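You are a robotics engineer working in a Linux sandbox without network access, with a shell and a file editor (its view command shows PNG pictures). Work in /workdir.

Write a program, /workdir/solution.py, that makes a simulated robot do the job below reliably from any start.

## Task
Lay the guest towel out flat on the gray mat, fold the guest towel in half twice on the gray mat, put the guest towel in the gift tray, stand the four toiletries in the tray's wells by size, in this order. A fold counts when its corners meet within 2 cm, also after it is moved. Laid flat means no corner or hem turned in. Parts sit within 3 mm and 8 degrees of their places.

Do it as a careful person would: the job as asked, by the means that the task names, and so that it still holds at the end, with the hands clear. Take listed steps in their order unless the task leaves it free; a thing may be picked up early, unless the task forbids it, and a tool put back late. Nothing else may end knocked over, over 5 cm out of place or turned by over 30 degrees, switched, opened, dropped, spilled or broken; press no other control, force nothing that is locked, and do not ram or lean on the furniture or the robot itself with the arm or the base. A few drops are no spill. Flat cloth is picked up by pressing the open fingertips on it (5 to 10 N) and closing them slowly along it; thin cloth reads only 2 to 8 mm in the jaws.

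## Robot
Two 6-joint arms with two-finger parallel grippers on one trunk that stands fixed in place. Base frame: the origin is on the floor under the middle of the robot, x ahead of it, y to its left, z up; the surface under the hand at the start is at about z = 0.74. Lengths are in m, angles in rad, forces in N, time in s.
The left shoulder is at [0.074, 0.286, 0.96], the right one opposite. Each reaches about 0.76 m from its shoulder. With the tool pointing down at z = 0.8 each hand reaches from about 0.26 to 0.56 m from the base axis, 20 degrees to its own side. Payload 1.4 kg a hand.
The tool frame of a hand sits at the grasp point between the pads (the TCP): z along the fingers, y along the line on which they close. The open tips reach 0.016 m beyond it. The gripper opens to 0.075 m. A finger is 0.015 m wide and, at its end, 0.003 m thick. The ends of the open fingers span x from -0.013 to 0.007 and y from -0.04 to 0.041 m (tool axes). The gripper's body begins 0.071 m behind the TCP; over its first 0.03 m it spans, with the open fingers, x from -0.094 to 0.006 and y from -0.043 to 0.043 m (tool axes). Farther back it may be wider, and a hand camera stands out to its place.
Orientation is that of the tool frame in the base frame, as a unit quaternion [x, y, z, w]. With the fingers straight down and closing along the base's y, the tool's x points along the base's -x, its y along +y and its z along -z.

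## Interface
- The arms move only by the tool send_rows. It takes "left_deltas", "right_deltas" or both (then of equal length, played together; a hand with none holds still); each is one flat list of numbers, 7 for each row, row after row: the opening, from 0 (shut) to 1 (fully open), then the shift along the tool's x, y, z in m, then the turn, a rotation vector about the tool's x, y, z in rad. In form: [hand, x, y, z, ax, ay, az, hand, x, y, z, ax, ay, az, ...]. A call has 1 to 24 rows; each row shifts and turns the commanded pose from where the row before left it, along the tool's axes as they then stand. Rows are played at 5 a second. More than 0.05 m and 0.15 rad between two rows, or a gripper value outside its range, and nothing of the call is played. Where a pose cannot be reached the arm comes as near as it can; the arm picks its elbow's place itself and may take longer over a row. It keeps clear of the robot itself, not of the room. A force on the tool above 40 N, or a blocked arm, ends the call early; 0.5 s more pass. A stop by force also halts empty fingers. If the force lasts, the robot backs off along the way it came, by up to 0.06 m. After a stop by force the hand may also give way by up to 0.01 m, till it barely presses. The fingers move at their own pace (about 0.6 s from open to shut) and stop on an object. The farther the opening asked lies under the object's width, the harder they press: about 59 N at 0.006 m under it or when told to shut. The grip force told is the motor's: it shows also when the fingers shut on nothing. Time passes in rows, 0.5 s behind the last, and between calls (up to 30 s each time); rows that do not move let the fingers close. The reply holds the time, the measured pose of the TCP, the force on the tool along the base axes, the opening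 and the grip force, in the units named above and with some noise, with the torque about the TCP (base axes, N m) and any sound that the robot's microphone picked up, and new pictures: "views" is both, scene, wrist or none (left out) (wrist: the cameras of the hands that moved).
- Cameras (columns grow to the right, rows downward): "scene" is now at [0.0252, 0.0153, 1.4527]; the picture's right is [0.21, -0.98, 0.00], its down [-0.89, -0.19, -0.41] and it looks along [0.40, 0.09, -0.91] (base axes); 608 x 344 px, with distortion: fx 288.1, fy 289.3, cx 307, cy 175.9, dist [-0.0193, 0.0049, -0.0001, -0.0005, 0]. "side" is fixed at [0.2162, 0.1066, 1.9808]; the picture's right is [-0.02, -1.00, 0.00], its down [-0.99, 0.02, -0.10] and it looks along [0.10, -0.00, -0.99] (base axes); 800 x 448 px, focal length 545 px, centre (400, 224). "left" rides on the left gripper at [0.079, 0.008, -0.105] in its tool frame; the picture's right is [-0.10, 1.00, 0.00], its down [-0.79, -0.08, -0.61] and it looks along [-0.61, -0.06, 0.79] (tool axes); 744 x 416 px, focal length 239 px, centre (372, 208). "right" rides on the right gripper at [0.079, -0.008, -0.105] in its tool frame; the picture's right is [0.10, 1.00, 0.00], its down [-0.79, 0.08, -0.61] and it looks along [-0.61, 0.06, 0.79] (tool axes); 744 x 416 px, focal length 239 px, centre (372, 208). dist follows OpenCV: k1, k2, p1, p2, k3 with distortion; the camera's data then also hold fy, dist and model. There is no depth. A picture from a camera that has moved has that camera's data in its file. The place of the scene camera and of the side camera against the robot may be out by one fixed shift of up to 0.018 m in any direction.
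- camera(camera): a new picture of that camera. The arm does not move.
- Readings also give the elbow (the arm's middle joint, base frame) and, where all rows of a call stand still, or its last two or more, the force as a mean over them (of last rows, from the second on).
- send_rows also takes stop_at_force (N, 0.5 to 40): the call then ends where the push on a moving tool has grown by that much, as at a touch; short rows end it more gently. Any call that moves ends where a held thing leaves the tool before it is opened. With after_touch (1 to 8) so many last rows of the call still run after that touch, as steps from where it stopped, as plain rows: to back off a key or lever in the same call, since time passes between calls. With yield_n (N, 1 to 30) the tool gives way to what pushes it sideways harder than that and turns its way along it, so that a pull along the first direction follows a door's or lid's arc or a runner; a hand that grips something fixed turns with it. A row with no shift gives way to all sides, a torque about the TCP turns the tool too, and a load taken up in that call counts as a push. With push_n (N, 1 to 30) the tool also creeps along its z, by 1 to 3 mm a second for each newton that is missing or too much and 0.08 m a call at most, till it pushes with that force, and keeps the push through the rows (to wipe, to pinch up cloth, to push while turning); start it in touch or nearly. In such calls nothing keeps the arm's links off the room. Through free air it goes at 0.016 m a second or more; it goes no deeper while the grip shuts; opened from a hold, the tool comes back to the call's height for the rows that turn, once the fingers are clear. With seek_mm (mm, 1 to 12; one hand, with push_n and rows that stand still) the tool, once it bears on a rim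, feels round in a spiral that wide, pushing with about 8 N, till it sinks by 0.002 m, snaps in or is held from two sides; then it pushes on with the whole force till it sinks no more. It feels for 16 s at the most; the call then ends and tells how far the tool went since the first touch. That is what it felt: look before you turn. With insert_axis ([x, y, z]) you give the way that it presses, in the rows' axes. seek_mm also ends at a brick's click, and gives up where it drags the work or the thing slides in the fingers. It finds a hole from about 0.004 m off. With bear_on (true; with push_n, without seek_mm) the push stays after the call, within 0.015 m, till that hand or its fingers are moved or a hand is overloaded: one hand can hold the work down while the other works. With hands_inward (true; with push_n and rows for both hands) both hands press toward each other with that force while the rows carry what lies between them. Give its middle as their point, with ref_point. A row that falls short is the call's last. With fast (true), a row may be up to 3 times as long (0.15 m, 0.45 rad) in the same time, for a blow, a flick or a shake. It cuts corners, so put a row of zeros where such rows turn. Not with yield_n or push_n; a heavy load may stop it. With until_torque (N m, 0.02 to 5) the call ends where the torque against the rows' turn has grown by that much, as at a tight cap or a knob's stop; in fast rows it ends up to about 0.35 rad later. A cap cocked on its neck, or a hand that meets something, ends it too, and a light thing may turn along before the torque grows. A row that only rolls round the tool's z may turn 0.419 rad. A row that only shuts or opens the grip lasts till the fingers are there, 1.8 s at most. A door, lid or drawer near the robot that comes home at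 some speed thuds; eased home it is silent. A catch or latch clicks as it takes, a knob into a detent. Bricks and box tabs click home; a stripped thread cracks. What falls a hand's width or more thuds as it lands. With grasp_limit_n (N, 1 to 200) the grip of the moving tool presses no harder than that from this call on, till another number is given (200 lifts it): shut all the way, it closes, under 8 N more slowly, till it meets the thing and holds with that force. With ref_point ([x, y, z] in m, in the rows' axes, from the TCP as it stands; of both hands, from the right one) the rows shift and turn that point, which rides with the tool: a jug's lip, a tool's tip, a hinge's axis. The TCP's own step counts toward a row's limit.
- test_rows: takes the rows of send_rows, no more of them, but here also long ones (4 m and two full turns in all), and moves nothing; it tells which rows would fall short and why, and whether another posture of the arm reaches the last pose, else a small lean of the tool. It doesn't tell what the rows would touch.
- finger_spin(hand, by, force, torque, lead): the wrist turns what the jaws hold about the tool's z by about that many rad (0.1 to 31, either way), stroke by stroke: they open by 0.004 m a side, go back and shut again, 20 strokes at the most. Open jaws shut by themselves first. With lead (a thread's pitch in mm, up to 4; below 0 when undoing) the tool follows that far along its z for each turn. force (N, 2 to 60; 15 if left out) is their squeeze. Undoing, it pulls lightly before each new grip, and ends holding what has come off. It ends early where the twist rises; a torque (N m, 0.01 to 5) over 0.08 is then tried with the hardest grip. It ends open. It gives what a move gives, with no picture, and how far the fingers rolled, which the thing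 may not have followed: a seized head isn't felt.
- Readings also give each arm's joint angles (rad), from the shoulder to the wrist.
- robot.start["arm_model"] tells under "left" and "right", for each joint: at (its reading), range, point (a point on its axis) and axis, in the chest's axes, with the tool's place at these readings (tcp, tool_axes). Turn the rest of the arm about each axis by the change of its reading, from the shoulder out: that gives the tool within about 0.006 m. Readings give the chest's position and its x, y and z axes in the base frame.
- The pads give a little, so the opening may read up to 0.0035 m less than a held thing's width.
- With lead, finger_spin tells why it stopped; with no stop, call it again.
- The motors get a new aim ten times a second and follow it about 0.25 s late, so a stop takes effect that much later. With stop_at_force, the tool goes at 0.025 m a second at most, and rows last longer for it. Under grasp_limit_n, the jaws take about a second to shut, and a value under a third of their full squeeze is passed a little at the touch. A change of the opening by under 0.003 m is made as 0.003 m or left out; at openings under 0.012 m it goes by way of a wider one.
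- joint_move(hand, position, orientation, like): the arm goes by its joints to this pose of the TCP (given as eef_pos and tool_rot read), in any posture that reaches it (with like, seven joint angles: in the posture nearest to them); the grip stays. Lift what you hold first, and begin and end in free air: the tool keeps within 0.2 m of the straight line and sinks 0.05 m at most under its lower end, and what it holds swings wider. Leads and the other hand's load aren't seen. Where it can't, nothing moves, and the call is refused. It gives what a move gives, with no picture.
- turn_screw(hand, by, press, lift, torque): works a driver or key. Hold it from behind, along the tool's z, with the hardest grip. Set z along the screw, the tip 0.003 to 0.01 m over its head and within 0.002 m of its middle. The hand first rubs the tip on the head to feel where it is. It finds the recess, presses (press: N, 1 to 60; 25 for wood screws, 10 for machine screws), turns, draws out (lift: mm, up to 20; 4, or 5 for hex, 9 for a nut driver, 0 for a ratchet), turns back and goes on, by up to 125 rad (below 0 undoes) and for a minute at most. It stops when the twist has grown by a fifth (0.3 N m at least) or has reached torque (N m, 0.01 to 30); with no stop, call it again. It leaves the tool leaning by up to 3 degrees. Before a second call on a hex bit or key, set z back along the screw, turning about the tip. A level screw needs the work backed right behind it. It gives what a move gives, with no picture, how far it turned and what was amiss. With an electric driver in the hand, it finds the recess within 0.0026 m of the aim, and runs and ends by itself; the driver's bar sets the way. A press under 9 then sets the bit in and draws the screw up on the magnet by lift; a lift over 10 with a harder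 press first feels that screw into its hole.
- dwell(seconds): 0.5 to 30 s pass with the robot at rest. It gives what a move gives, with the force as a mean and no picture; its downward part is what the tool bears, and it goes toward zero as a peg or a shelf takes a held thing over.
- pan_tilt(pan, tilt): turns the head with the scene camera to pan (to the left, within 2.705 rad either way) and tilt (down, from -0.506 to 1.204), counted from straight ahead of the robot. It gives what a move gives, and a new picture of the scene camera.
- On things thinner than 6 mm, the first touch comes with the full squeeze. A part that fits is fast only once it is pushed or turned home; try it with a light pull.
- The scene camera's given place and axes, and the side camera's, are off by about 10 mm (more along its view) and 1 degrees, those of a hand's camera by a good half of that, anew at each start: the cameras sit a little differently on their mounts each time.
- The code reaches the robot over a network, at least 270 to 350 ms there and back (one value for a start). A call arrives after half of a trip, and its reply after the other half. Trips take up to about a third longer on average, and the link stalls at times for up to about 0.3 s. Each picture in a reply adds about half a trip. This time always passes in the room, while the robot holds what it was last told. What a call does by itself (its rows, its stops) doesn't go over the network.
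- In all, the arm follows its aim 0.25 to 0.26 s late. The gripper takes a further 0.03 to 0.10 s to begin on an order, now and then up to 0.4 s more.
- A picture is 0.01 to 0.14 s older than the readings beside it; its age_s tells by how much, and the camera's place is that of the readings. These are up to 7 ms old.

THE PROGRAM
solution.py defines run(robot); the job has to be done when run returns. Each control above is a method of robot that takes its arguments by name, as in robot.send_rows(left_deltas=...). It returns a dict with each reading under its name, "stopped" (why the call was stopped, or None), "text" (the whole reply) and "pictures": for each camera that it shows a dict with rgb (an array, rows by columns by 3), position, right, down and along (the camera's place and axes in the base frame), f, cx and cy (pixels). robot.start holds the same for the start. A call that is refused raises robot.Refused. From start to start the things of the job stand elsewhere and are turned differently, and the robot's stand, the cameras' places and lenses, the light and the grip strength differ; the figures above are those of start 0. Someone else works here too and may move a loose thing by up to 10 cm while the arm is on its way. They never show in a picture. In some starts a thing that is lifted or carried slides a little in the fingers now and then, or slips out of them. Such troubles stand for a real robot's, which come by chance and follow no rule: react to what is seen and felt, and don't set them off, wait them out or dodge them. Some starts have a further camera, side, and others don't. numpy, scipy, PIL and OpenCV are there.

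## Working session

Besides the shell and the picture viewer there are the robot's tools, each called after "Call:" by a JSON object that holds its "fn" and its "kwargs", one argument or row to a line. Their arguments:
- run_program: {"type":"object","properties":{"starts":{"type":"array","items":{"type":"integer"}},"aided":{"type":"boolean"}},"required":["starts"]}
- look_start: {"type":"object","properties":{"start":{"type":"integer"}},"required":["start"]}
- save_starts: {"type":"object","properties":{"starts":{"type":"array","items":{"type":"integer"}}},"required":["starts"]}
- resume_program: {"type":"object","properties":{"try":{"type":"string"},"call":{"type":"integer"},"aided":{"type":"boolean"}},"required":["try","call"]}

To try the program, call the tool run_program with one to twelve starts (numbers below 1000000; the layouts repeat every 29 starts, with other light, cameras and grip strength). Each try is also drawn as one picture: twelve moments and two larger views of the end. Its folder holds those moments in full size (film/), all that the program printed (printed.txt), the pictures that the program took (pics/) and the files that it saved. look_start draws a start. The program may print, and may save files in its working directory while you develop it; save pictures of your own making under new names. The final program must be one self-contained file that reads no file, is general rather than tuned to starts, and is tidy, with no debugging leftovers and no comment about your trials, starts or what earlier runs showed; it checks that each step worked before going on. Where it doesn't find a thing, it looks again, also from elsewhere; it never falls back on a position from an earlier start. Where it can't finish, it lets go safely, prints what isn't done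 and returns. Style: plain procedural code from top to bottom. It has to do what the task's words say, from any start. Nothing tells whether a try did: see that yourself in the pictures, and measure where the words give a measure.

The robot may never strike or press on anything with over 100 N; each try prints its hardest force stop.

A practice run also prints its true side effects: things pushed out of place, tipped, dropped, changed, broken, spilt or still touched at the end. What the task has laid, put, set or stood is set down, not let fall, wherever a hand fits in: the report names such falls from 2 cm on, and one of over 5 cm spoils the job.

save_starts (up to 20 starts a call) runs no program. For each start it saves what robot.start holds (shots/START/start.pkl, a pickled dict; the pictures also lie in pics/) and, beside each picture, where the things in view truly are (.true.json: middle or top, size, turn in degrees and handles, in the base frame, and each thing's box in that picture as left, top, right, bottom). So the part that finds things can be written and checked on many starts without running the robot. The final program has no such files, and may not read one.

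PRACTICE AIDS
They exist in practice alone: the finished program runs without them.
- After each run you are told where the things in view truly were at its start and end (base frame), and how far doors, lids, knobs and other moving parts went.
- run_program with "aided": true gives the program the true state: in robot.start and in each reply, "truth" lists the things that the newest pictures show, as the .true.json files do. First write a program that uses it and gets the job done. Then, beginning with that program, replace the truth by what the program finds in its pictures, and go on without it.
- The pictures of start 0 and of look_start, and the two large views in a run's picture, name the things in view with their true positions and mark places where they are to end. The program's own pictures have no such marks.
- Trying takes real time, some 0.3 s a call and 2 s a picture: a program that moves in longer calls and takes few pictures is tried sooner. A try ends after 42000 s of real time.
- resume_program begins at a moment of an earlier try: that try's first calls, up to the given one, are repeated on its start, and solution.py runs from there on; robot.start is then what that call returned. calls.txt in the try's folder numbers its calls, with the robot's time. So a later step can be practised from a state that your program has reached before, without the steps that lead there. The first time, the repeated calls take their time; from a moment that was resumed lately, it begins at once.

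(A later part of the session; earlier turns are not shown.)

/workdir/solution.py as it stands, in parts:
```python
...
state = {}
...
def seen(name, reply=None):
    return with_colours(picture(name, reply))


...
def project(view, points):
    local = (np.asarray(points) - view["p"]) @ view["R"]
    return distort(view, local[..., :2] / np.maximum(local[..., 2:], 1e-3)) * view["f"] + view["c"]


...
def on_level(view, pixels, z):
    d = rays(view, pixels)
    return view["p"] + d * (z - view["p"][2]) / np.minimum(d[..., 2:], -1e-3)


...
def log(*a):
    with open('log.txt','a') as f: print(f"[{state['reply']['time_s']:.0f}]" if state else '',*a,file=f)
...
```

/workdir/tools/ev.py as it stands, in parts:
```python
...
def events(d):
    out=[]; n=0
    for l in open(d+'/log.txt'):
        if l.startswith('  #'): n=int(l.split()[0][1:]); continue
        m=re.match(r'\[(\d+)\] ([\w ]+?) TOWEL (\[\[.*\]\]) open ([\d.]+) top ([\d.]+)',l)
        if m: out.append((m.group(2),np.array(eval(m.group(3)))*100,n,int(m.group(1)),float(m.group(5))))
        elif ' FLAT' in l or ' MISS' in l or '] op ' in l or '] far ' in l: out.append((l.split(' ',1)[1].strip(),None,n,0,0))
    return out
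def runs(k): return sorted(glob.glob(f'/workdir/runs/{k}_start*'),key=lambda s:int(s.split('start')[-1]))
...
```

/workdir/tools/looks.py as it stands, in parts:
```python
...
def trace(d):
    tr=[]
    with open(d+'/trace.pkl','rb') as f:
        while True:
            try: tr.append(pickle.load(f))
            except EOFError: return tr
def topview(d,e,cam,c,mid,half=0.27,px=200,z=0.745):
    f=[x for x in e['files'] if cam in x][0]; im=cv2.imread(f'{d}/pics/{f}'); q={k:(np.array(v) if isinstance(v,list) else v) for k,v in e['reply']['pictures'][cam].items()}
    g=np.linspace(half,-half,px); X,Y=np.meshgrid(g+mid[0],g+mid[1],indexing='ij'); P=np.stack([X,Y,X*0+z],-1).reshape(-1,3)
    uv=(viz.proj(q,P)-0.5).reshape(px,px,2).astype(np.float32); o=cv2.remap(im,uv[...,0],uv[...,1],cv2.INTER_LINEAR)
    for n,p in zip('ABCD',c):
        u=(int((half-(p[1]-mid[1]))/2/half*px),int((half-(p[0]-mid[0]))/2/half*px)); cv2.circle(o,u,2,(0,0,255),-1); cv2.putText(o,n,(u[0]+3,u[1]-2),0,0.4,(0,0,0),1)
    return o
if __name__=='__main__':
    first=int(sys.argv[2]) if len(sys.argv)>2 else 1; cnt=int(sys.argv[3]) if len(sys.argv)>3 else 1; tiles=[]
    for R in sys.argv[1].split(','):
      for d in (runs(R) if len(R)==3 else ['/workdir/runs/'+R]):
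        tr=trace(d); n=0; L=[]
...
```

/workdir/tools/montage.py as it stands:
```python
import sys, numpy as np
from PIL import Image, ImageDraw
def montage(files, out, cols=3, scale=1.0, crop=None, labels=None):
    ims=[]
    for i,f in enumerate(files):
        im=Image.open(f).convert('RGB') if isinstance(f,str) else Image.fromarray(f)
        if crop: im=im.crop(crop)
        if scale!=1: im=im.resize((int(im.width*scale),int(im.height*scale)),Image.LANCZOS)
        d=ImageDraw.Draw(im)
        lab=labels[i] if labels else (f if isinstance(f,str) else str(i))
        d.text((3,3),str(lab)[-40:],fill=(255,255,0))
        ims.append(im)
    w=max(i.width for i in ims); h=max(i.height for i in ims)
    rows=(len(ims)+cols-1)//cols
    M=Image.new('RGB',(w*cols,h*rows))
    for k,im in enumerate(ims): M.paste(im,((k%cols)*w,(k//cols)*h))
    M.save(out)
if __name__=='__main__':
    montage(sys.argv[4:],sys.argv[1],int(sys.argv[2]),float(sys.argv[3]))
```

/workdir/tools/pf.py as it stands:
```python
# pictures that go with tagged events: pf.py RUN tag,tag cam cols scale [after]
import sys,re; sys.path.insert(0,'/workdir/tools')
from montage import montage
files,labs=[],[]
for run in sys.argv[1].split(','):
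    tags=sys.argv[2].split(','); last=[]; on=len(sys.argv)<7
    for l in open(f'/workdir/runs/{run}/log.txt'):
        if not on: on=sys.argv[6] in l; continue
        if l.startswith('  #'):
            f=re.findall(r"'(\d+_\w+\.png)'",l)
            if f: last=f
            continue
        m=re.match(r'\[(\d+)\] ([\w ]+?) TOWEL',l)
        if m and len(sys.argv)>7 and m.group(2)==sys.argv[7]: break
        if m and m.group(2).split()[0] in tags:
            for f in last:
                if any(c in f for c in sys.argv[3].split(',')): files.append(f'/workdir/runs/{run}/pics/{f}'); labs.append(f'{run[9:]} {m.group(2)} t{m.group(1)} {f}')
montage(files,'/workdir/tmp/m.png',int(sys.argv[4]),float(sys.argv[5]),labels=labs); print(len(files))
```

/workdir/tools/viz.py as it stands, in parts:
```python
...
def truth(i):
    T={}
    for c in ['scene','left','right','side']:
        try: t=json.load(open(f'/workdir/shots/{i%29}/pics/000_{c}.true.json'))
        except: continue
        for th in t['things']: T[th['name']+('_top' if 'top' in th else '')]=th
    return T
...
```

```bash
cd /workdir; grep -hoE '^\[[0-9]+\] [a-zA-Z0-9 ]+ TOWEL' runs/024_start*/log.txt | sed 's/^[^ ]* //' | awk '{print $1}' | sort | uniq -c; python3 tools/ev.py 024 fold2,after,nipped,lifted4,moved,down4 | cut -c1-150
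```

```text
     15 after
     10 fold1
      8 fold2
     40 hover
     16 hover2
     22 hung1
     26 lifted
      8 lifted4
     52 look
      8 nipped
     26 opened
     18 patted
     26 pinned
      7 pushed
350 {'glide': {'right': 0, 'left': 0}, 'from2': 0.04, 'depth2': 0.035, 'ops': ('v', 'b5',
   fold2        (+0.1 +0.3 0.3) (+0.0 -0.1 0.9) (+0.9 -0.3 1.5) (-1.2 +0.0 2.0) span 2.1 at 45.4 58.5 top 4.0 #121
   after v      (+0.0 +0.3 0.2) (-0.1 -0.2 0.8) (+0.9 -0.3 1.1) (-0.9 +0.2 2.1) span 1.9 at 45.3 58.4 top 4.0 #130
   nipped       (+0.1 +0.6 0.2) (+0.0 -0.2 0.9) (+0.9 -0.2 1.2) (-1.1 -0.2 2.4) span 2.0 at 43.6 57.8 top 4.2 #136
   lifted4      (+0.2 -0.9 5.2) (-0.1 +0.0 7.9) (+0.9 +0.1 8.7) (-1.0 +0.7 9.4) span 2.0 at 42.6 58.6 top 13.7 #137
   after b5     (-0.1 +1.1 0.2) (-0.1 -0.3 0.9) (+1.0 -0.8 1.1) (-0.7 +0.2 2.2) span 2.2 at 45.9 58.4 top 4.8 #146
381 {'glide': {'right': 0.012, 'left': 0.012}, 'from2': 0.04, 'depth2': 0.035, 'ops': ('fl
   fold2        (+0.7 -0.0 0.2) (+1.2 -1.8 1.1) (-0.2 +1.2 0.4) (-1.6 +0.7 1.8) span 3.8 at 45.6 58.1 top 3.6 #123
   after flat   (+0.6 -0.3 0.2) (+1.3 -1.6 0.8) (-0.2 +1.2 0.4) (-1.6 +0.8 1.7) span 3.8 at 46.2 53.9 top 3.5 #132
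   nipped       (+0.8 +0.4 0.3) (+1.2 -1.3 0.8) (-0.4 +0.8 0.7) (-1.5 +0.2 1.4) span 3.1 at 45.4 52.8 top 5.0 #138
   lifted4      (-0.3 -0.7 4.6) (+1.1 -0.5 9.6) (+0.3 +0.5 8.0) (-1.1 +0.7 9.4) span 2.5 at 44.3 53.6 top 14.4 #139
   after b9     (-1.2 +0.0 0.2) (+1.2 -1.8 0.5) (+0.6 +0.8 0.2) (-0.7 +0.9 1.2) span 3.3 at 44.1 53.3 top 4.8 #149
412 {'glide': {'right': 0.022, 'left': 0.008}, 'from2': 0.04, 'depth2': 0.035, 'ops': ('sc
474 {'glide': {'right': 0.012, 'left': 0.012}, 'from2': 0.06, 'depth2': 0.035, 'ops': ('v'
507 {'glide': {'right': 0.022, 'left': 0.008}, 'from2': 0.06, 'depth2': 0.035, 'ops': ('fl
   fold2        (+0.4 +0.5 0.2) (+1.1 -0.3 1.0) (+0.6 -0.5 1.5) (-2.1 +0.5 2.7) span 3.3 at 42.8 58.2 top 4.4 #123
   after flat   (+0.3 +0.3 0.2) (+0.8 -0.5 0.9) (+0.5 -0.6 1.5) (-1.6 +0.7 2.2) span 2.7 at 42.6 53.2 top 4.3 #132
   nipped       (+0.6 +0.2 0.2) (+1.1 -0.4 0.9) (+0.7 -0.3 1.4) (-2.2 +0.4 1.8) span 3.4 at 41.7 52.5 top 4.5 #137
   lifted4      (+1.3 -0.9 7.5) (+0.7 -0.1 9.8) (+0.3 +0.2 10.6) (-2.4 +0.8 9.8) span 4.1 at 41.1 53.5 top 14.5 #138
   after b9     (+0.7 -0.3 0.2) (+0.9 -0.4 0.9) (+0.3 -0.2 1.3) (-1.9 +1.0 2.1) span 3.1 at 43.0 53.2 top 4.2 #148
570 {'glide': {'right': 0.012, 'left': 0.012}, 'from2': 0.04, 'depth2': 0.026, 'ops': ('b5
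   fold2        (+0.6 +0.0 0.2) (+0.8 -1.3 0.8) (+0.4 +0.0 1.4) (-1.8 +1.2 2.5) span 3.6 at 48.1 55.9 top 3.8 #123
   nipped       (+0.7 +0.0 0.2) (+0.8 -1.0 0.8) (+0.2 +0.6 1.2) (-1.6 +0.4 2.1) span 2.8 at 47.3 55.0 top 4.4 #129
   lifted4      (+0.7 -0.8 7.4) (+0.5 -0.5 9.6) (+0.4 +0.5 9.7) (-1.5 +0.8 10.4) span 2.7 at 46.2 55.4 top 14.3 #130
   after b5     (-1.1 -0.6 0.2) (+0.9 -1.0 1.1) (+1.1 +0.2 1.1) (-0.8 +1.4 1.0) span 2.9 at 46.2 55.4 top 5.1 #140
   after v      (-0.6 -1.0 0.2) (+0.6 -0.9 0.9) (+0.9 +0.1 0.7) (-0.9 +1.7 1.0) span 3.0 at 43.7 53.5 top 5.1 #149
602 {'glide': {'right': 0.022, 'left': 0.008}, 'from2': 0.04, 'depth2': 0.026, 'ops': ('v'
   fold2        (+0.7 +0.4 0.3) (+1.0 -2.1 0.8) (+0.3 -0.5 1.2) (-2.1 +2.0 0.5) span 5.1 at 45.5 48.8 top 3.9 #122
   after v      (+0.5 +0.2 0.5) (+1.1 -2.0 0.9) (+0.5 -0.4 1.0) (-2.0 +2.3 0.7) span 5.4 at 45.1 48.6 top 3.7 #131
   nipped       (+0.5 +0.3 0.2) (+0.8 -1.4 0.8) (+0.2 -0.2 0.8) (-1.4 +1.4 1.6) span 3.6 at 43.3 48.0 top 4.8 #137
   lifted4      (+1.1 -0.9 6.6) (+0.5 -0.7 9.7) (+0.3 +0.1 9.2) (-2.1 +1.6 6.9) span 4.1 at 41.7 49.1 top 14.1 #138
   after b5     (+0.5 -4.1 0.2) (+0.0 -0.7 0.2) (+0.9 +0.7 0.3) (-1.5 +4.0 0.5) span 8.3 at 42.4 49.1 top 4.8 #148
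633 {'glide': {'right': 0, 'left': 0}, 'from2': 0.06, 'depth2': 0.026, 'ops': ('flat', 'b9
   fold2        (+1.2 -0.2 0.2) (+1.2 -1.2 1.1) (-0.4 +0.4 1.2) (-2.0 +1.0 1.6) span 4.0 at 48.8 62.6 top 4.1 #121
   after flat   (+1.2 -0.4 0.2) (+1.2 -1.3 1.2) (-0.3 +0.5 1.2) (-2.1 +1.1 1.5) span 4.1 at 47.5 59.0 top 4.0 #129
   nipped       (+1.3 +0.1 0.2) (+1.5 -1.1 1.1) (-0.2 +0.3 0.5) (-2.5 +0.6 1.4) span 4.4 at 46.9 58.1 top 4.9 #135
   lifted4      (+1.3 -0.8 6.4) (+1.0 -0.2 10.3) (-0.1 +0.5 8.4) (-2.0 +0.6 8.6) span 3.5 at 45.8 59.2 top 14.4 #136
   after b9     (+0.6 -0.3 1.1) (+1.4 -1.5 2.5) (-0.1 +0.6 1.8) (-1.9 +1.3 0.9) span 4.3 at 47.5 58.3 top 4.3 #146
665 {'glide': {'right': 0.012, 'left': 0.012}, 'from2': 0.06, 'depth2': 0.026, 'ops': ('sc
   fold2        (+0.2 +0.1 0.2) (+1.0 -1.2 0.8) (+0.4 +0.1 1.1) (-1.8 +1.1 1.1) span 3.6 at 48.8 58.2 top 4.0 #122
   after scoop  (+0.1 -0.3 0.2) (+1.0 -1.4 0.7) (+0.7 +0.2 1.0) (-1.9 +1.4 1.1) span 4.0 at 49.5 58.4 top 3.8 #131
   nipped       (+0.5 -0.2 0.2) (+0.8 -1.2 1.2) (+0.7 +0.3 1.0) (-2.1 +1.1 1.4) span 3.7 at 48.5 57.9 top 4.6 #137
   lifted4      (+1.1 -1.3 8.2) (+0.5 -0.8 11.1) (+0.3 +0.8 11.1) (-1.8 +1.4 9.9) span 4.0 at 47.2 59.1 top 15.1 #138
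   after b7     (+0.6 -0.2 0.2) (+0.9 -1.5 0.7) (+0.7 +0.2 0.9) (-2.3 +1.5 1.5) span 4.3 at 50.1 58.4 top 4.0 #147
695 {'glide': {'right': 0.022, 'left': 0.008}, 'from2': 0.06, 'depth2': 0.026, 'ops': ('b5
   fold2        (+1.3 -0.5 0.2) (+1.1 -0.4 0.8) (-0.0 +0.2 1.1) (-2.2 +0.7 1.9) span 3.7 at 51.6 66.3 top 4.3 #120
   nipped       (+1.1 -0.1 0.2) (+1.0 +0.0 0.8) (-0.2 +0.4 1.0) (-1.9 -0.3 1.5) span 3.0 at 49.6 66.7 top 4.5 #134
   lifted4      (+1.0 -0.5 6.6) (+1.1 -0.1 8.7) (-0.2 +0.5 8.8) (-1.8 +0.0 8.7) span 2.9 at 49.0 67.5 top 13.3 #135
   after b5     (-0.1 -0.7 0.2) (+1.5 -0.7 0.6) (+0.4 +0.3 1.1) (-1.9 +1.0 1.9) span 3.8 at 51.4 65.9 top 4.0 #154
```

```bash
cd /workdir; python3 tools/ev.py 019 fold2,moved | cut -c1-150; python3 tools/ev.py 018 fold2,moved | cut -c1-150; cat src/x7.py | cut -c1-220
```

```text
86 {'wide': 0.045, 'depth1': 0.043, 'glide': 0.0, 'from2': 0.045, 'from3': 0.05, 'depth2'
   fold2        (+1.2 -0.2 0.7) (-0.7 +1.6 1.3) (-1.1 -1.2 0.2) (+0.6 -0.1 0.2) span 2.9 at 40.4 48.7 top 3.8 #104
   moved        (+2.0 -2.6 1.4) (-0.4 +0.5 1.3) (-1.6 +0.9 0.2) (+0.2 +1.3 0.4) span 5.0 at 40.2 49.0 top 3.5 #122
   moved        (+1.9 -1.9 2.4) (+1.1 +0.5 5.9) (-3.8 +0.7 1.7) (+0.7 +0.6 3.5) span 6.3 at 54.7 9.8 top 6.5 #141
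111 {'wide': 0.045, 'depth1': 0.05, 'glide': 0.012, 'from2': 0.05, 'from3': 0.05, 'depth2'
   fold2        (-1.6 +1.8 0.2) (-0.1 +0.9 1.0) (+1.9 -0.5 1.0) (-0.3 -2.0 1.7) span 4.2 at 40.3 65.8 top 3.5 #129
   moved        (+1.4 +1.8 1.7) (+0.7 +0.2 1.8) (-0.9 -1.5 1.7) (-1.3 -0.4 4.3) span 4.0 at 35.8 14.5 top 5.8 #147
118 {'wide': 0.045, 'depth1': 0.043, 'glide': 0.0, 'from2': 0.06, 'from3': 0.05, 'depth2':
   fold2        (+1.3 -1.6 0.3) (+1.6 -0.9 1.3) (-2.3 +2.0 0.2) (-0.5 +0.6 0.5) span 5.1 at 39.2 40.6 top 3.4 #111
   moved        (+1.2 +3.0 3.5) (+0.2 -3.7 4.5) (-0.5 -1.4 1.7) (-0.8 +2.0 3.5) span 6.8 at 55.7 -8.2 top 7.5 #141
149 {'wide': 0.045, 'depth1': 0.05, 'glide': 0.0, 'from2': 0.045, 'from3': 0.05, 'depth2':
   fold2        (+2.0 -0.3 0.7) (-0.4 -0.3 3.0) (-2.5 +1.8 0.2) (+0.9 -1.1 0.3) span 5.0 at 39.6 43.5 top 4.0 #112
   moved        (+0.5 -0.4 1.7) (+2.0 -0.1 5.2) (-0.2 +1.2 2.1) (-2.5 -0.7 1.7) span 4.5 at 44.3 5.3 top 6.8 #132
191 {'wide': 0.045, 'depth1': 0.043, 'glide': 0.012, 'from2': 0.05, 'from3': 0.05, 'depth2
   fold2        (-0.8 +0.9 0.2) (+0.1 +0.8 0.6) (+0.9 +0.4 1.6) (-0.3 -2.1 3.5) span 3.0 at 46.5 47.7 top 4.4 #98
   moved        (-0.7 +1.4 0.3) (+0.2 +0.1 0.8) (+1.2 -0.2 1.6) (-0.7 -1.2 2.7) span 2.6 at 44.7 49.4 top 4.6 #117
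   moved        (-0.7 -0.5 2.8) (-0.1 +1.2 4.3) (-0.1 +0.9 5.3) (+1.0 -1.5 5.7) span 2.9 at 60.9 -7.8 top 6.4 #137
209 {'wide': 0.045, 'depth1': 0.05, 'glide': 0.0, 'from2': 0.06, 'from3': 0.05, 'depth2':
   fold2        (+1.7 -0.7 0.7) (+1.5 -0.3 1.9) (-4.1 +1.8 0.2) (+0.8 -0.8 0.2) span 6.3 at 46.7 35.9 top 3.2 #108
   moved        (-0.1 +0.5 3.5) (+0.3 +0.2 4.7) (+0.9 -0.6 1.7) (-1.0 -0.1 3.0) span 2.0 at 59.7 -7.3 top 6.7 #128
275 {'wide': 0.045, 'depth1': 0.05, 'glide': 0.012, 'from2': 0.05, 'from3': 0.05, 'depth2'
   fold2        (-0.1 +1.4 0.3) (+0.3 -0.5 0.9) (+1.0 -0.9 1.4) (-1.2 +0.1 2.3) span 2.5 at 42.6 57.0 top 4.2 #112
   moved        (-1.3 +0.9 0.4) (+0.9 -0.8 0.7) (+1.1 -0.8 1.2) (-0.9 +0.7 1.8) span 2.9 at 44.0 57.8 top 4.0 #130
   moved        (+1.7 -1.8 1.7) (+0.8 +0.9 1.7) (-0.2 +0.9 2.0) (-2.4 +0.0 4.5) span 4.5 at 55.3 -1.1 top 5.5 #150
309 {'wide': 0.045, 'depth1': 0.043, 'glide': 0.0, 'from2': 0.06, 'from3': 0.05, 'depth2':
   fold2        (-0.2 -0.2 0.8) (+0.1 -1.6 1.8) (-2.2 +2.8 0.2) (+2.4 -1.0 0.2) span 5.9 at 42.0 41.9 top 4.0 #112
   moved        (-0.4 -0.8 1.2) (-1.1 -0.2 2.1) (-0.9 +4.3 0.3) (+2.4 -3.2 0.2) span 8.2 at 38.5 43.6 top 3.8 #131
341 {'wide': 0.045, 'depth1': 0.05, 'glide': 0.0, 'from2': 0.045, 'from3': 0.05, 'depth2':
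   fold2        (+1.0 -0.7 0.7) (+1.6 -0.6 1.5) (-2.5 +1.9 0.2) (+0.0 -0.7 0.3) span 4.8 at 41.7 36.1 top 3.4 #127
   moved        (-0.8 -0.7 1.7) (-0.3 -1.7 1.7) (+1.9 +1.6 2.6) (-0.7 +0.8 1.7) span 4.0 at 47.6 1.5 top 5.6 #147
369 {'wide': 0.045, 'depth1': 0.043, 'glide': 0.012, 'from2': 0.05, 'from3': 0.05, 'depth2
   fold2        (+1.8 +3.5 0.2) (+1.9 -5.6 2.0) (-0.6 -2.0 1.9) (-3.1 +4.0 1.0) span 10.8 at 42.0 61.1 top 4.6 #137
22 {'mode': 0, 'far': 0.04, 'height': 0.1, 'glide': 0.012, 'from2': 0.035, 'from3': 0.04,
   fold2        (-0.4 +0.2 0.2) (+0.0 +0.7 1.5) (+1.1 -0.2 1.4) (-0.8 -0.7 2.2) span 2.0 at 46.2 48.7 top 5.0 #114
   moved        (-1.1 -0.1 4.5) (-1.4 -0.0 5.4) (+1.2 +1.3 5.8) (+1.2 -1.1 6.1) span 2.9 at 65.4 -11.3 top 6.8 #133
71 {'mode': 2, 'far': 0.04, 'height': 0.1, 'glide': 0.012, 'from2': 0.065, 'from3': 0.06,
   fold2        (-1.2 +0.9 0.2) (-0.8 +0.5 1.3) (+1.5 -0.5 0.7) (+0.6 -1.0 2.4) span 3.0 at 42.1 53.6 top 3.6 #119
121 {'mode': 0, 'far': 0.08, 'height': 0.1, 'glide': 0.012, 'from2': 0.05, 'from3': 0.04,
173 {'mode': 1, 'far': 0.08, 'height': 0.1, 'glide': 0.012, 'from2': 0.065, 'from3': 0.04,
   fold2        (-1.0 +1.6 0.3) (+0.2 +0.7 0.4) (+1.3 +0.5 0.6) (-0.5 -2.7 4.9) span 4.3 at 39.8 65.7 top 4.9 #108
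   moved        (-10.3 +1.0 3.8) (+2.1 +0.4 1.7) (+3.8 +0.7 2.0) (+4.4 -2.1 3.2) span 15.0 at 55.6 8.3 top 5.1 #128
176 {'mode': 2, 'far': 0.08, 'height': 0.1, 'glide': 0.012, 'from2': 0.035, 'from3': 0.06,
   fold2        (-0.8 +0.4 0.2) (-0.5 +1.1 1.1) (+1.0 +0.4 1.2) (+0.2 -1.8 3.5) span 3.0 at 41.7 52.7 top 3.7 #122
294 {'mode': 2, 'far': 0.12, 'height': 0.1, 'glide': 0.012, 'from2': 0.05, 'from3': 0.06,
339 {'mode': 3, 'far': 0.12, 'height': 0.1, 'glide': 0.012, 'from2': 0.065, 'from3': 0.06,
   fold2        (-0.9 +1.6 0.2) (-0.0 +0.7 1.6) (+1.4 -0.5 1.5) (-0.4 -1.9 2.9) span 3.5 at 47.4 50.9 top 4.3 #118
   moved        (-1.6 -8.4 3.3) (-0.2 +3.0 2.0) (+0.6 +3.6 2.3) (+1.2 +1.9 3.5) span 12.2 at 56.7 -9.3 top 5.3 #138

DEV_VIEWS,DEV_SCENE,DEV_BOTH='wrist','scene','both'
def run(robot):
    global V
    n=startno(); robot=Spy(robot); begin(robot); v=n//29%12
    middle=v%3>0
    V=dict(wide=0.045,depth1=(0.043,0.05)[v%2],glide=0.0 if middle else 0.012,from2=(0.05,0.06,0.045)[v%3],from3=0.05,depth2=0.052,high2=0.06,cant=0.6,short2=0.0,
           carry=[('clamp','nip'),('nip','clamp'),('crease','clamp'),('nip','crease')][v%4]); log(V)
    ok=survey(); log('survey',ok,state.get('mat'),state.get('caltray'),true_thing('gift tray'))
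    truth_solids()
    state['place']=work_place(); log('place',state['place'])
    flat=False; spreads=0; swings=0
    for attempt in range(7):
        park(HANDS); rim,shown=towel_outline(); tw(f'look{attempt}')
        uneven=unevenness(rim,shown,np.array([SHORT,LONG])); log('uneven',uneven); opened=true_thing('guest towel')['lies_open']
        if uneven.max()<1 or (opened>0.985 and spreads>1): flat=True; break
        if state['reply']['time_s']>190: break
        grips=long_hem(rim,shown,1.2 if attempt==1 else 0.5) if attempt and spreads<3 else None
        if grips:
            if not(all(take(h,g,rim) for h,g in grips.items()) and spread(grips)): log('MISS'); let_go()
            spreads+=1
        else:
            grip=free_corner(rim,shown); spreads=0; swings+=1
            if not(grip and take('left',grip,rim) and swing(grip,rim.mean(0),swings==1)): log('MISS'); let_go()
    if not flat: return
    log('FLAT'); state['fine']=True
    if not first_fold(rim): return log('MISS')
    park(HANDS); rim,shown=towel_outline(0.749); c=tw('fold1'); log('uneven',unevenness(rim,shown,np.array([SHORT/2,LONG])),corners_of(rim))
    if state['reply']['time_s']>270: return
    if not (middle_fold if middle else second_fold)(rim): return log('MISS')
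    park(HANDS); rim,shown=towel_outline(0.757); c=tw('fold2'); log('uneven',unevenness(rim,shown,np.array([SHORT/2,LONG/2])),corners_of(rim))
    for k,how in enumerate(V['carry']):
        last=k==1 or state['reply']['time_s']>235
        if state['reply']['time_s']>275 or np.ptp(c[:,:2],axis=0).max()>0.06 and 'fake' not in os.getcwd(): return
        if not move_to_tray(rim,how,last): return log('MISS')
        park(HANDS); rim,shown=towel_outline(0.757); c=tw('moved'); log('tray',in_frame(state['T'],state['tray']))
        if last: return
```

```bash
cd /workdir; python3 tools/pf.py 025_start999,025_start747 pinned,opened,lifted left 3 0.7 "fold1 TOWEL" fold2; python3 -c "import mujoco" 2>&1 | tail -1; pip list 2>/dev/null | head -40
```

```text
6
```

View /workdir/tmp/m.png

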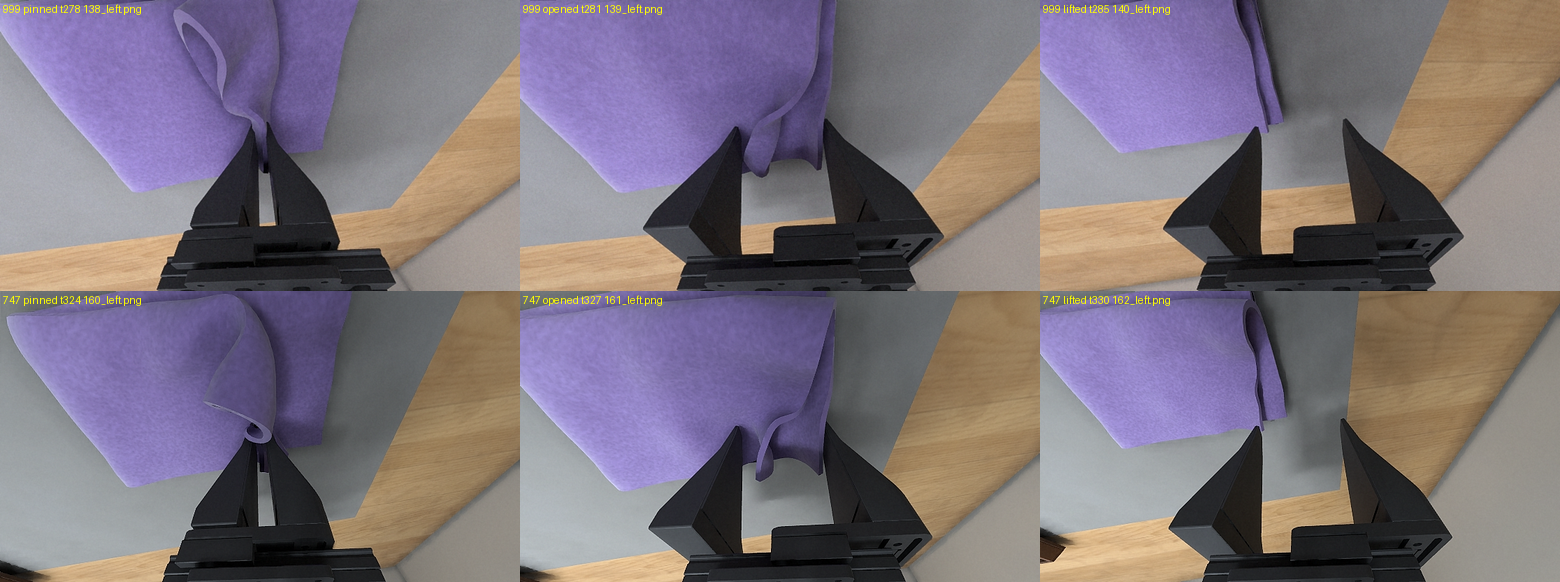

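```bash
cd /workdir; cat tmp/carrycost.py | head -40; python3 - <<'E'
import json,glob,numpy as np
for n in range(29):
    T={}
    for f in glob.glob(f'shots/{n}/pics/*.true.json'):
        d=json.load(open(f)); d=d if isinstance(d,list) else d['things']
        for t in d: T.setdefault(t['name'],t)
    t=T['gift tray']; m=T['gray mat'] if 'gray mat' in T else None
    y=np.radians(t['yaw']); c=np.array(t['centre'][:2])-0.036*np.array([np.cos(y),np.sin(y)])
    o=[]
    for b in ((0.06,0.3),(0.06,-0.3)):
        d=c-b; o.append('%.2f %+4.0f'%(np.hypot(*d),(t['yaw']-np.degrees(np.arctan2(d[1],d[0]))+180)%360-180))
    print(n,'mat',m and m['centre'][:2],'comp',c.round(2),'yaw',t['yaw'],'L',o[0],'R',o[1])
E
```

```text
import sys,pickle,numpy as np,importlib.util,os
sys.path.insert(0,'/workdir/tools'); import viz
os.makedirs('/workdir/tmp/fake_start0',exist_ok=True); os.chdir('/workdir/tmp/fake_start0')
sp=importlib.util.spec_from_file_location('sol','/workdir/solution.py');m=importlib.util.module_from_spec(sp);sp.loader.exec_module(m)
np.set_printoptions(precision=2,suppress=True)
m.V=dict(drag=0.01)
for n in range(29):
    T=viz.truth(n); st=pickle.load(open(f'/workdir/shots/{n}/start.pkl','rb'))
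    class R: start=st; known=T
    m.begin(R); m.state['mat']=np.array([*T['gray mat_top']['top'][:2],0]); m.truth_solids(); place=m.state['place']=m.work_place()
    mid=m.from_frame([0.09,0.094],place); along=m.left_of(m.ray(place[2]))
    grip=m.clamp(mid-along*0.094,along,1,0.055,4,play=0.15); c0=m.fit_turn('left',grip)
    end,cost=m.into_tray(grip,mid)
    cr=m.fit_turn('right',dict(grip))
    print(n,'place',place,'pick',round(c0,1),'R',round(cr,1),'tray',m.state['tray'],'cost',round(cost,2),end['turn'],end['spot'],'track',[m.eased('left',t,w,0.008)[0] for t,w in m.laying(end,m.HANG,0.01)[::3]])Traceback (most recent call last):
  File "<stdin>", line 8, in <module>
KeyError: 'centre'
```

```bash
cd /workdir; python3 - <<'E'
import sys; sys.path.insert(0,'tools'); import viz,numpy as np
for n in range(29):
    T=viz.truth(n); t=T['gift tray']; m=T['gray mat_top']['top']
    y=np.radians(t['yaw']); c=np.array(t['centre'][:2])-0.036*np.array([np.cos(y),np.sin(y)])
    o=[]
    for b in ((0.06,0.3),(0.06,-0.3)):
        d=c-b; o.append('%.2f %+4.0f'%(np.hypot(*d),(t['yaw']-np.degrees(np.arctan2(d[1],d[0]))+180)%360-180))
    print(n,'mat',m[:2],'comp',c.round(2),'yaw',t['yaw'],'L',o[0],'R',o[1])
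print(T['guest towel'])
E
```

```text
0 mat [0.371, 0.19] comp [ 0.4  -0.07] yaw -90.0 L 0.51  -42 R 0.41 -124
1 mat [0.371, 0.19] comp [0.4  0.05] yaw -90.0 L 0.42  -54 R 0.49 -136
2 mat [0.421, 0.24] comp [0.45 0.  ] yaw -93.0 L 0.50  -56 R 0.50 -130
3 mat [0.421, 0.24] comp [ 0.45 -0.01] yaw -87.0 L 0.50  -49 R 0.49 -124
4 mat [0.371, 0.24] comp [ 0.39 -0.01] yaw 2.0 L 0.45  +45 R 0.44  -40
5 mat [0.421, 0.29] comp [0.45 0.03] yaw -90.0 L 0.47  -55 R 0.51 -131
6 mat [0.471, 0.24] comp [ 0.5  -0.02] yaw -90.0 L 0.55  -54 R 0.52 -122
7 mat [0.371, 0.19] comp [ 0.4  -0.07] yaw -90.0 L 0.51  -42 R 0.41 -124
8 mat [0.371, 0.29] comp [0.4  0.03] yaw -90.0 L 0.44  -51 R 0.47 -134
9 mat [0.371, 0.19] comp [ 0.4  -0.07] yaw -90.0 L 0.51  -42 R 0.41 -124
10 mat [0.371, 0.24] comp [0.5  0.07] yaw 178.0 L 0.50 -155 R 0.58 +138
11 mat [0.471, 0.24] comp [ 0.5  -0.02] yaw -90.0 L 0.55  -54 R 0.52 -122
12 mat [0.321, 0.19] comp [0.4  0.04] yaw -83.0 L 0.43  -45 R 0.48 -128
13 mat [0.371, 0.24] comp [ 0.4  -0.02] yaw -90.0 L 0.47  -46 R 0.44 -129
14 mat [0.421, 0.29] comp [0.45 0.03] yaw -90.0 L 0.48  -55 R 0.51 -130
15 mat [0.471, 0.34] comp [0.5  0.08] yaw -90.0 L 0.49  -63 R 0.58 -130
16 mat [0.421, 0.14] comp [ 0.53 -0.1 ] yaw -178.0 L 0.61 -137 R 0.51 +159
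17 mat [0.471, 0.24] comp [ 0.49 -0.02] yaw -90.0 L 0.54  -53 R 0.52 -123
18 mat [0.471, 0.24] comp [0.54 0.05] yaw -173.0 L 0.54 -145 R 0.59 +151
19 mat [0.471, 0.24] comp [ 0.49 -0.01] yaw -89.0 L 0.53  -54 R 0.52 -123
20 mat [0.471, 0.24] comp [ 0.5  -0.02] yaw -90.0 L 0.55  -54 R 0.52 -122
21 mat [0.471, 0.24] comp [0.53 0.07] yaw -103.0 L 0.52  -77 R 0.60 -142
22 mat [0.421, 0.14] comp [ 0.53 -0.05] yaw -90.0 L 0.59  -53 R 0.53 -118
23 mat [0.371, 0.24] comp [ 0.4  -0.02] yaw -90.0 L 0.47  -46 R 0.44 -129
24 mat [0.421, 0.34] comp [0.45 0.09] yaw -90.0 L 0.44  -61 R 0.55 -135
25 mat [0.371, 0.24] comp [0.49 0.05] yaw -155.0 L 0.50 -124 R 0.55 +166
26 mat [0.421, 0.24] comp [ 0.45 -0.02] yaw -90.0 L 0.51  -50 R 0.48 -125
27 mat [0.421, 0.29] comp [0.45 0.03] yaw -90.0 L 0.48  -55 R 0.51 -130
28 mat [0.371, 0.24] comp [0.49 0.02] yaw 168.0 L 0.51 -159 R 0.53 +131
{'name': 'guest towel', 'centre': [0.393, 0.432, 0.761], 'corners': [[0.294, 0.329, 0.743], [0.34, 0.298, 0.747], [0.505, 0.457, 0.75], [0.326, 0.537, 0.763]], 'top_z': 0.799, 'own_corners': [[0.353, 0.538, 0.743], [0.325, 0.381, 0.743], [0.294, 0.329, 0.743], [0.407, 0.526, 0.787]], 'lies_open': 0.31, 'box': [301, 58, 384, 162]}
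```

```bash
cd /workdir
cat > tools/cc.py <<'E'
# rectified wrist crops around the true corners at tagged events: cc.py RUNS tags cams [after [until]]
import sys,re,pickle,numpy as np,cv2,importlib.util,os
sys.path.insert(0,'/workdir/tools')
from ev import runs
from looks import trace
def load():
    cwd=os.getcwd(); os.makedirs('/workdir/tmp/fake_start0',exist_ok=True); os.chdir('/workdir/tmp/fake_start0')
    sp=importlib.util.spec_from_file_location('sol','/workdir/solution.py');m=importlib.util.module_from_spec(sp);sp.loader.exec_module(m); os.chdir(cwd); return m
def view_of(m,d,e,cam):
    m.state.update({k:v for k,v in e['st'].items() if v is not None})
    r=dict(e['reply']); f=[x for x in e['files'] if cam in x][0]
    r['pictures']={cam:{**r['pictures'][cam],'rgb':cv2.imread(f'{d}/pics/{f}')[...,::-1].copy()}}
    m.state['reply']=r; return m.seen(cam,r)
def tagged(d,tags,after=None,until=None):
    tr=trace(d); n=0; on=after is None
    for l in open(d+'/log.txt'):
        if l.startswith('  #'): n=int(l.split()[0][1:]); continue
        if not on: on=after in l; continue
        g=re.match(r'\[(\d+)\] ([\w ]+?) TOWEL (\[\[.*\]\]) open',l)
        if g and g.group(2)==until: return
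        if g and g.group(2).split()[0] in tags: yield g.group(2),tr[n],np.array(eval(g.group(3)))
if __name__=='__main__':
    m=load(); tiles=[]; a=sys.argv
    for R in a[1].split(','):
      for d in (runs(R) if len(R)==3 else ['/workdir/runs/'+R]):
        for t,e,c in tagged(d,a[2].split(','),*a[4:]):
            for cam in a[3].split(','):
                if not any(cam in x for x in e['files']): continue
                v=view_of(m,d,e,cam); near=c[np.argsort(np.linalg.norm(c[:,:2]-v['tool'][0][:2],axis=1))]
                near=near[np.linalg.norm(near[:,:2]-near[0,:2],axis=1)<0.08]; mid=near.mean(0); z=near[:,2].max()
                px,half=260,0.06; g=np.linspace(half,-half,px); P=np.stack(np.meshgrid(g+mid[0]-0.015,g+mid[1]-0.015*np.sign(mid[1]-c[:,1].mean()+1e-3),[0.7413+0.0045*len(near)],indexing='ij'),-1)[:,:,0]
                uv=m.project(v,P).astype(np.float32); o=cv2.remap(v['rgb'][...,::-1].copy(),uv[...,0],uv[...,1],cv2.INTER_CUBIC)
                o=np.clip((o.astype(float)-o.mean())*2+128,0,255).astype(np.uint8)
                for k,p in enumerate(near[np.argsort(near[:,2])]):
                    q=m.on_level(v,m.project(v,p),P[0,0,2]); u=(int((P[0,0,1]-q[1])/2/half*px),int((P[0,0,0]-q[0])/2/half*px)); cv2.circle(o,u,2,(0,0,255),-1); cv2.putText(o,str(k+1),(u[0]-10,u[1]-4),0,0.4,(0,255,255),1)
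                cv2.putText(o,d.split('start')[-1]+' '+t+' '+cam[0],(2,12),0,0.45,(0,0,0),1); tiles.append(o)
    print(len(tiles)); tiles=tiles[int(os.environ.get('SKIP',0)):][:24]
    while len(tiles)%6: tiles.append(tiles[0]*0)
    cv2.imwrite('/workdir/tmp/m.png',np.vstack([np.hstack(tiles[i:i+6]) for i in range(0,len(tiles),6)]))
E
python3 tools/cc.py 024,025 lifted,patted left "fold1 TOWEL" fold2
```

```text
20
```

View /workdir/tmp/m.png

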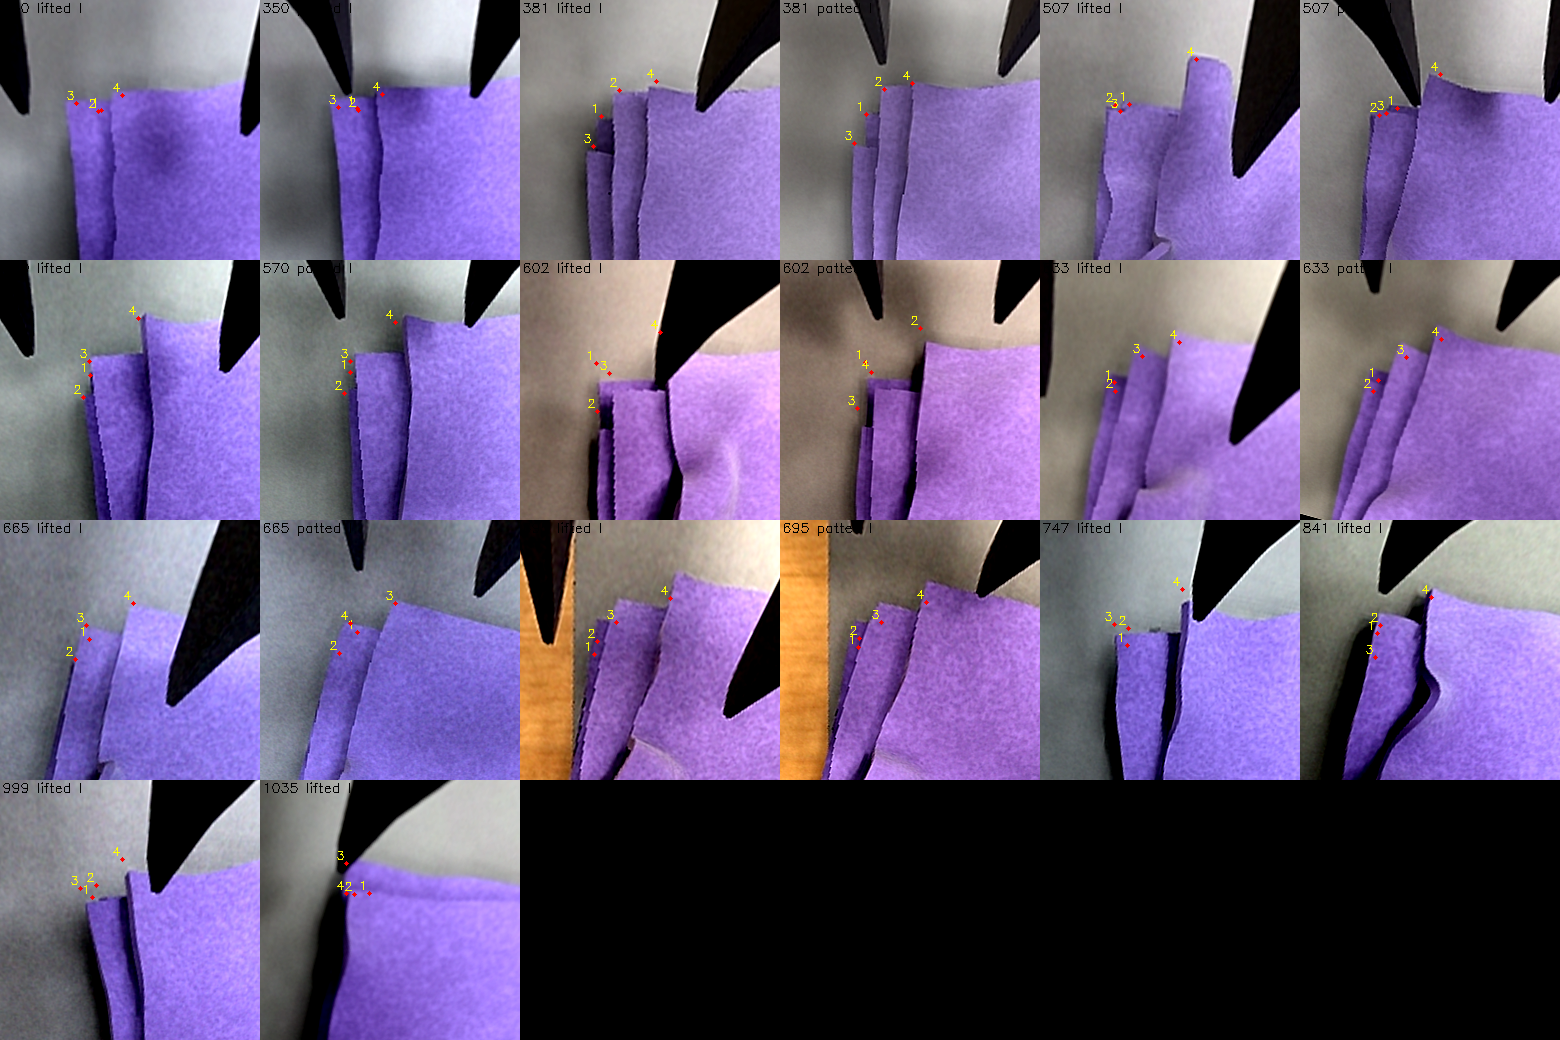

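```bash
cd /workdir; python3 tools/cc.py 025,024 lifted left,right "FLAT" fold1; grep -hE 'spread|MISS' runs/02[45]_start*/log.txt | grep spread | awk '{printf "%.3f ", $3}'; echo; for r in 025_start712 025_start1035 025_start917 024_start443; do grep -B7 -m1 MISS runs/$r/log.txt | cut -c1-260; done
```

```text
28
0.022 0.024 0.019 0.013 0.023 0.013 0.007 0.020 0.006 0.052 0.050 0.018 0.012 0.020 0.029 0.018 0.019 0.034 0.029 0.022 0.020 0.016 0.008 0.015 0.006 0.012 0.053 0.015 0.011 0.035 0.037 0.029 0.005 0.004 0.001 0.010 0.011 0.009 0.005 0.014 0.005 0.011 0.003 0.009 0.004 0.002 0.007 0.008 0.002 0.016 0.018 
  #37 t=91.4 real=485 send_rows {'left_deltas': 7} l [0.3555, 0.306, 0.756] F[3.1, 1.6, -3.1] w0.0125 g0.2   []
  #38 t=93.1 real=501 send_rows {'left_deltas': 4, 'views': 'wrist'} l [0.36, 0.3082, 0.7575] F[-1.5, 0.9, 0.1] w0.0019 g56.8   ['049_left.png']
[93] closed left [-0.0028 -0.003   0.0015] 0.0019 [-1.5, 0.9, 0.1]
  #39 t=97.2 real=535 send_rows {'right_deltas': 14, 'left_deltas': 14} l [0.3504, 0.4109, 1.0418] F[-2.5, -5.5, -4.9] w0.0019 g56.7 r [0.3481, 0.0747, 1.0311] F[5.1, 11.1, 3.8] w0.0026 g56.9   []
[97] hung1 TOWEL [[0.381, 0.433, 0.78], [0.352, 0.433, 1.036], [0.344, 0.068, 1.03], [0.348, 0.25, 0.885]] open 0.24 top 1.036 edges [0.258 0.365 0.233 0.214] diag [0.444 0.237]
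[97] spread 0.015172522907463293 0.05 [np.float64(0.14400000000000002), np.float64(0.459)] [array([1.5701, 0.    , 0.    ]), array([1.5701, 0.25  , 0.    ])]
  #40 t=99.8 real=555 send_rows {'left_deltas': 8, 'right_deltas': 8} l [0.5577, 0.4094, 1.0193] F[-9.4, -5.3, -4.0] w0.0 g57.1 r [0.557, 0.0749, 1.0095] F[-0.2, 1.9, 2.2] w0.0026 g57.0   []
[100] MISS
  #35 t=86.4 real=485 send_rows {'left_deltas': 8} l [0.4198, 0.3927, 0.7633] F[-0.6, 0.3, 3.3] w0.0381 g0.0   []
  #36 t=89.1 real=513 send_rows {'push_n': 6.5, 'left_deltas': 9} l [0.421, 0.3928, 0.7583] F[-5.6, 0.2, 9.4] w0.0379 g0.1   []
[89] down left [ 0.003  -0.0002  0.0032] [ 1.9908 -0.1024 -0.0003] [-5.6, 0.2, 9.4]
  #37 t=91.8 real=544 send_rows {'left_deltas': 7} l [0.4297, 0.395, 0.7566] F[-1.2, 0.8, 2.5] w0.0141 g0.1 stopped in row 7 (left hand): the held thing left the tool; the commanded pose is now the   []
  #38 t=93.5 real=565 send_rows {'left_deltas': 4, 'views': 'wrist'} l [0.4328, 0.3971, 0.7581] F[-0.1, 1.6, 0.1] w0.0027 g60.4   ['050_left.png']
[94] closed left [ 0.0037 -0.001   0.003 ] 0.0027 [-0.1, 1.6, 0.1]
  #39 t=97.8 real=601 send_rows {'right_deltas': 13, 'left_deltas': 13} l [0.3874, 0.4724, 1.0405] F[-0.1, -1.5, 0.7] w0.0 g43.9 r [0.3737, 0.1466, 1.0493] F[0.1, -1.2, -1.0] w0.0062 g9.4 stopped in row 13 (left hand): the held thing left the tool; the command
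[98] MISS
  #33 t=78.9 real=365 send_rows {'left_deltas': 8} l [0.5774, 0.478, 0.7607] F[11.4, 6.3, 1.4] w0.0386 g0.2   []
  #34 t=81.5 real=391 send_rows {'push_n': 6.5, 'insert_axis': [0.2972941925429004, 0.100681919797178, 0.9494626449240743], 'left_deltas': 9} l [0.5767, 0.4783, 0.7584] F[-12.4, -2.6, 9.5] w0.0386 g0.1   []
[82] down left [-0.0028  0.0002  0.0044] [ 0.294  -0.0856  0.2963] [-12.4, -2.6, 9.5]
  #35 t=84.4 real=413 send_rows {'left_deltas': 7} l [0.5805, 0.4762, 0.7597] F[-2.7, -0.7, 3.2] w0.0136 g1.4 stopped in row 7 (left hand): the held thing left the tool; the commanded pose is now the   []
  #36 t=86.0 real=424 send_rows {'left_deltas': 4, 'views': 'wrist'} l [0.5817, 0.4685, 0.7595] F[9.0, 5.5, 3.8] w0.0053 g11.0   ['048_left.png']
[86] closed left [-0.0009  0.0022  0.0059] 0.0053 [9.0, 5.5, 3.8]
  #37 t=90.5 real=454 send_rows {'right_deltas': 17, 'left_deltas': 17} l [0.3854, 0.5667, 1.0374] F[-0.2, 0.7, -2.7] w0.0015 g51.7 r [0.367, 0.2178, 1.0335] F[6.7, 9.6, 4.1] w0.0037 g51.8   []
[90] MISS
[193] closed left [ 0.0032 -0.002  -0.0013] 0.0043 [1.2, 3.0, 4.1]
  #77 t=196.7 real=1041 send_rows {'right_deltas': 13, 'left_deltas': 13} l [0.3542, 0.5221, 1.0431] F[1.3, 0.5, -2.6] w0.0037 g6.8 r [0.3361, 0.1856, 1.0452] F[5.7, 10.7, 5.4] w0.0022 g54.5   []
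[197] hung1 TOWEL [[0.359, 0.539, 0.782], [0.357, 0.527, 1.036], [0.345, 0.177, 1.023], [0.28, 0.196, 0.789]] open 0.13 top 1.036 edges [0.254 0.35  0.244 0.352] diag [0.435 0.42 ]
[197] spread 0.0060084782635406175 0.05 [np.float64(0.216), np.float64(0.6587304301378585)] [array([1.5663, 0.    , 0.    ]), array([1.5663, 0.65  , 0.    ])]
  #78 t=199.5 real=1066 send_rows {'left_deltas': 8, 'right_deltas': 8} l [0.5615, 0.5182, 1.0279] F[-0.6, 0.0, 2.0] w0.0037 g6.6 r [0.5555, 0.172, 1.0327] F[-9.7, -11.5, -3.8] w0.0019 g55.1   []
  #79 t=200.9 real=1078 send_rows {'left_deltas': 3, 'right_deltas': 3} l [0.5625, 0.5184, 1.0276] F[3.4, 2.6, 2.8] w0.0037 g6.7 r [0.5558, 0.1722, 1.0332] F[-8.6, -9.8, -2.7] w0.0019 g55.2   []
  #80 t=204.8 real=1116 send_rows {'left_deltas': 15, 'right_deltas': 15} l [0.2962, 0.524, 0.7877] F[-0.3, -0.2, 2.6] w0.0037 g6.5 r [0.2998, 0.1804, 0.7918] F[-0.6, -0.7, 3.6] w0.0015 g55.0   []
[205] MISS
```

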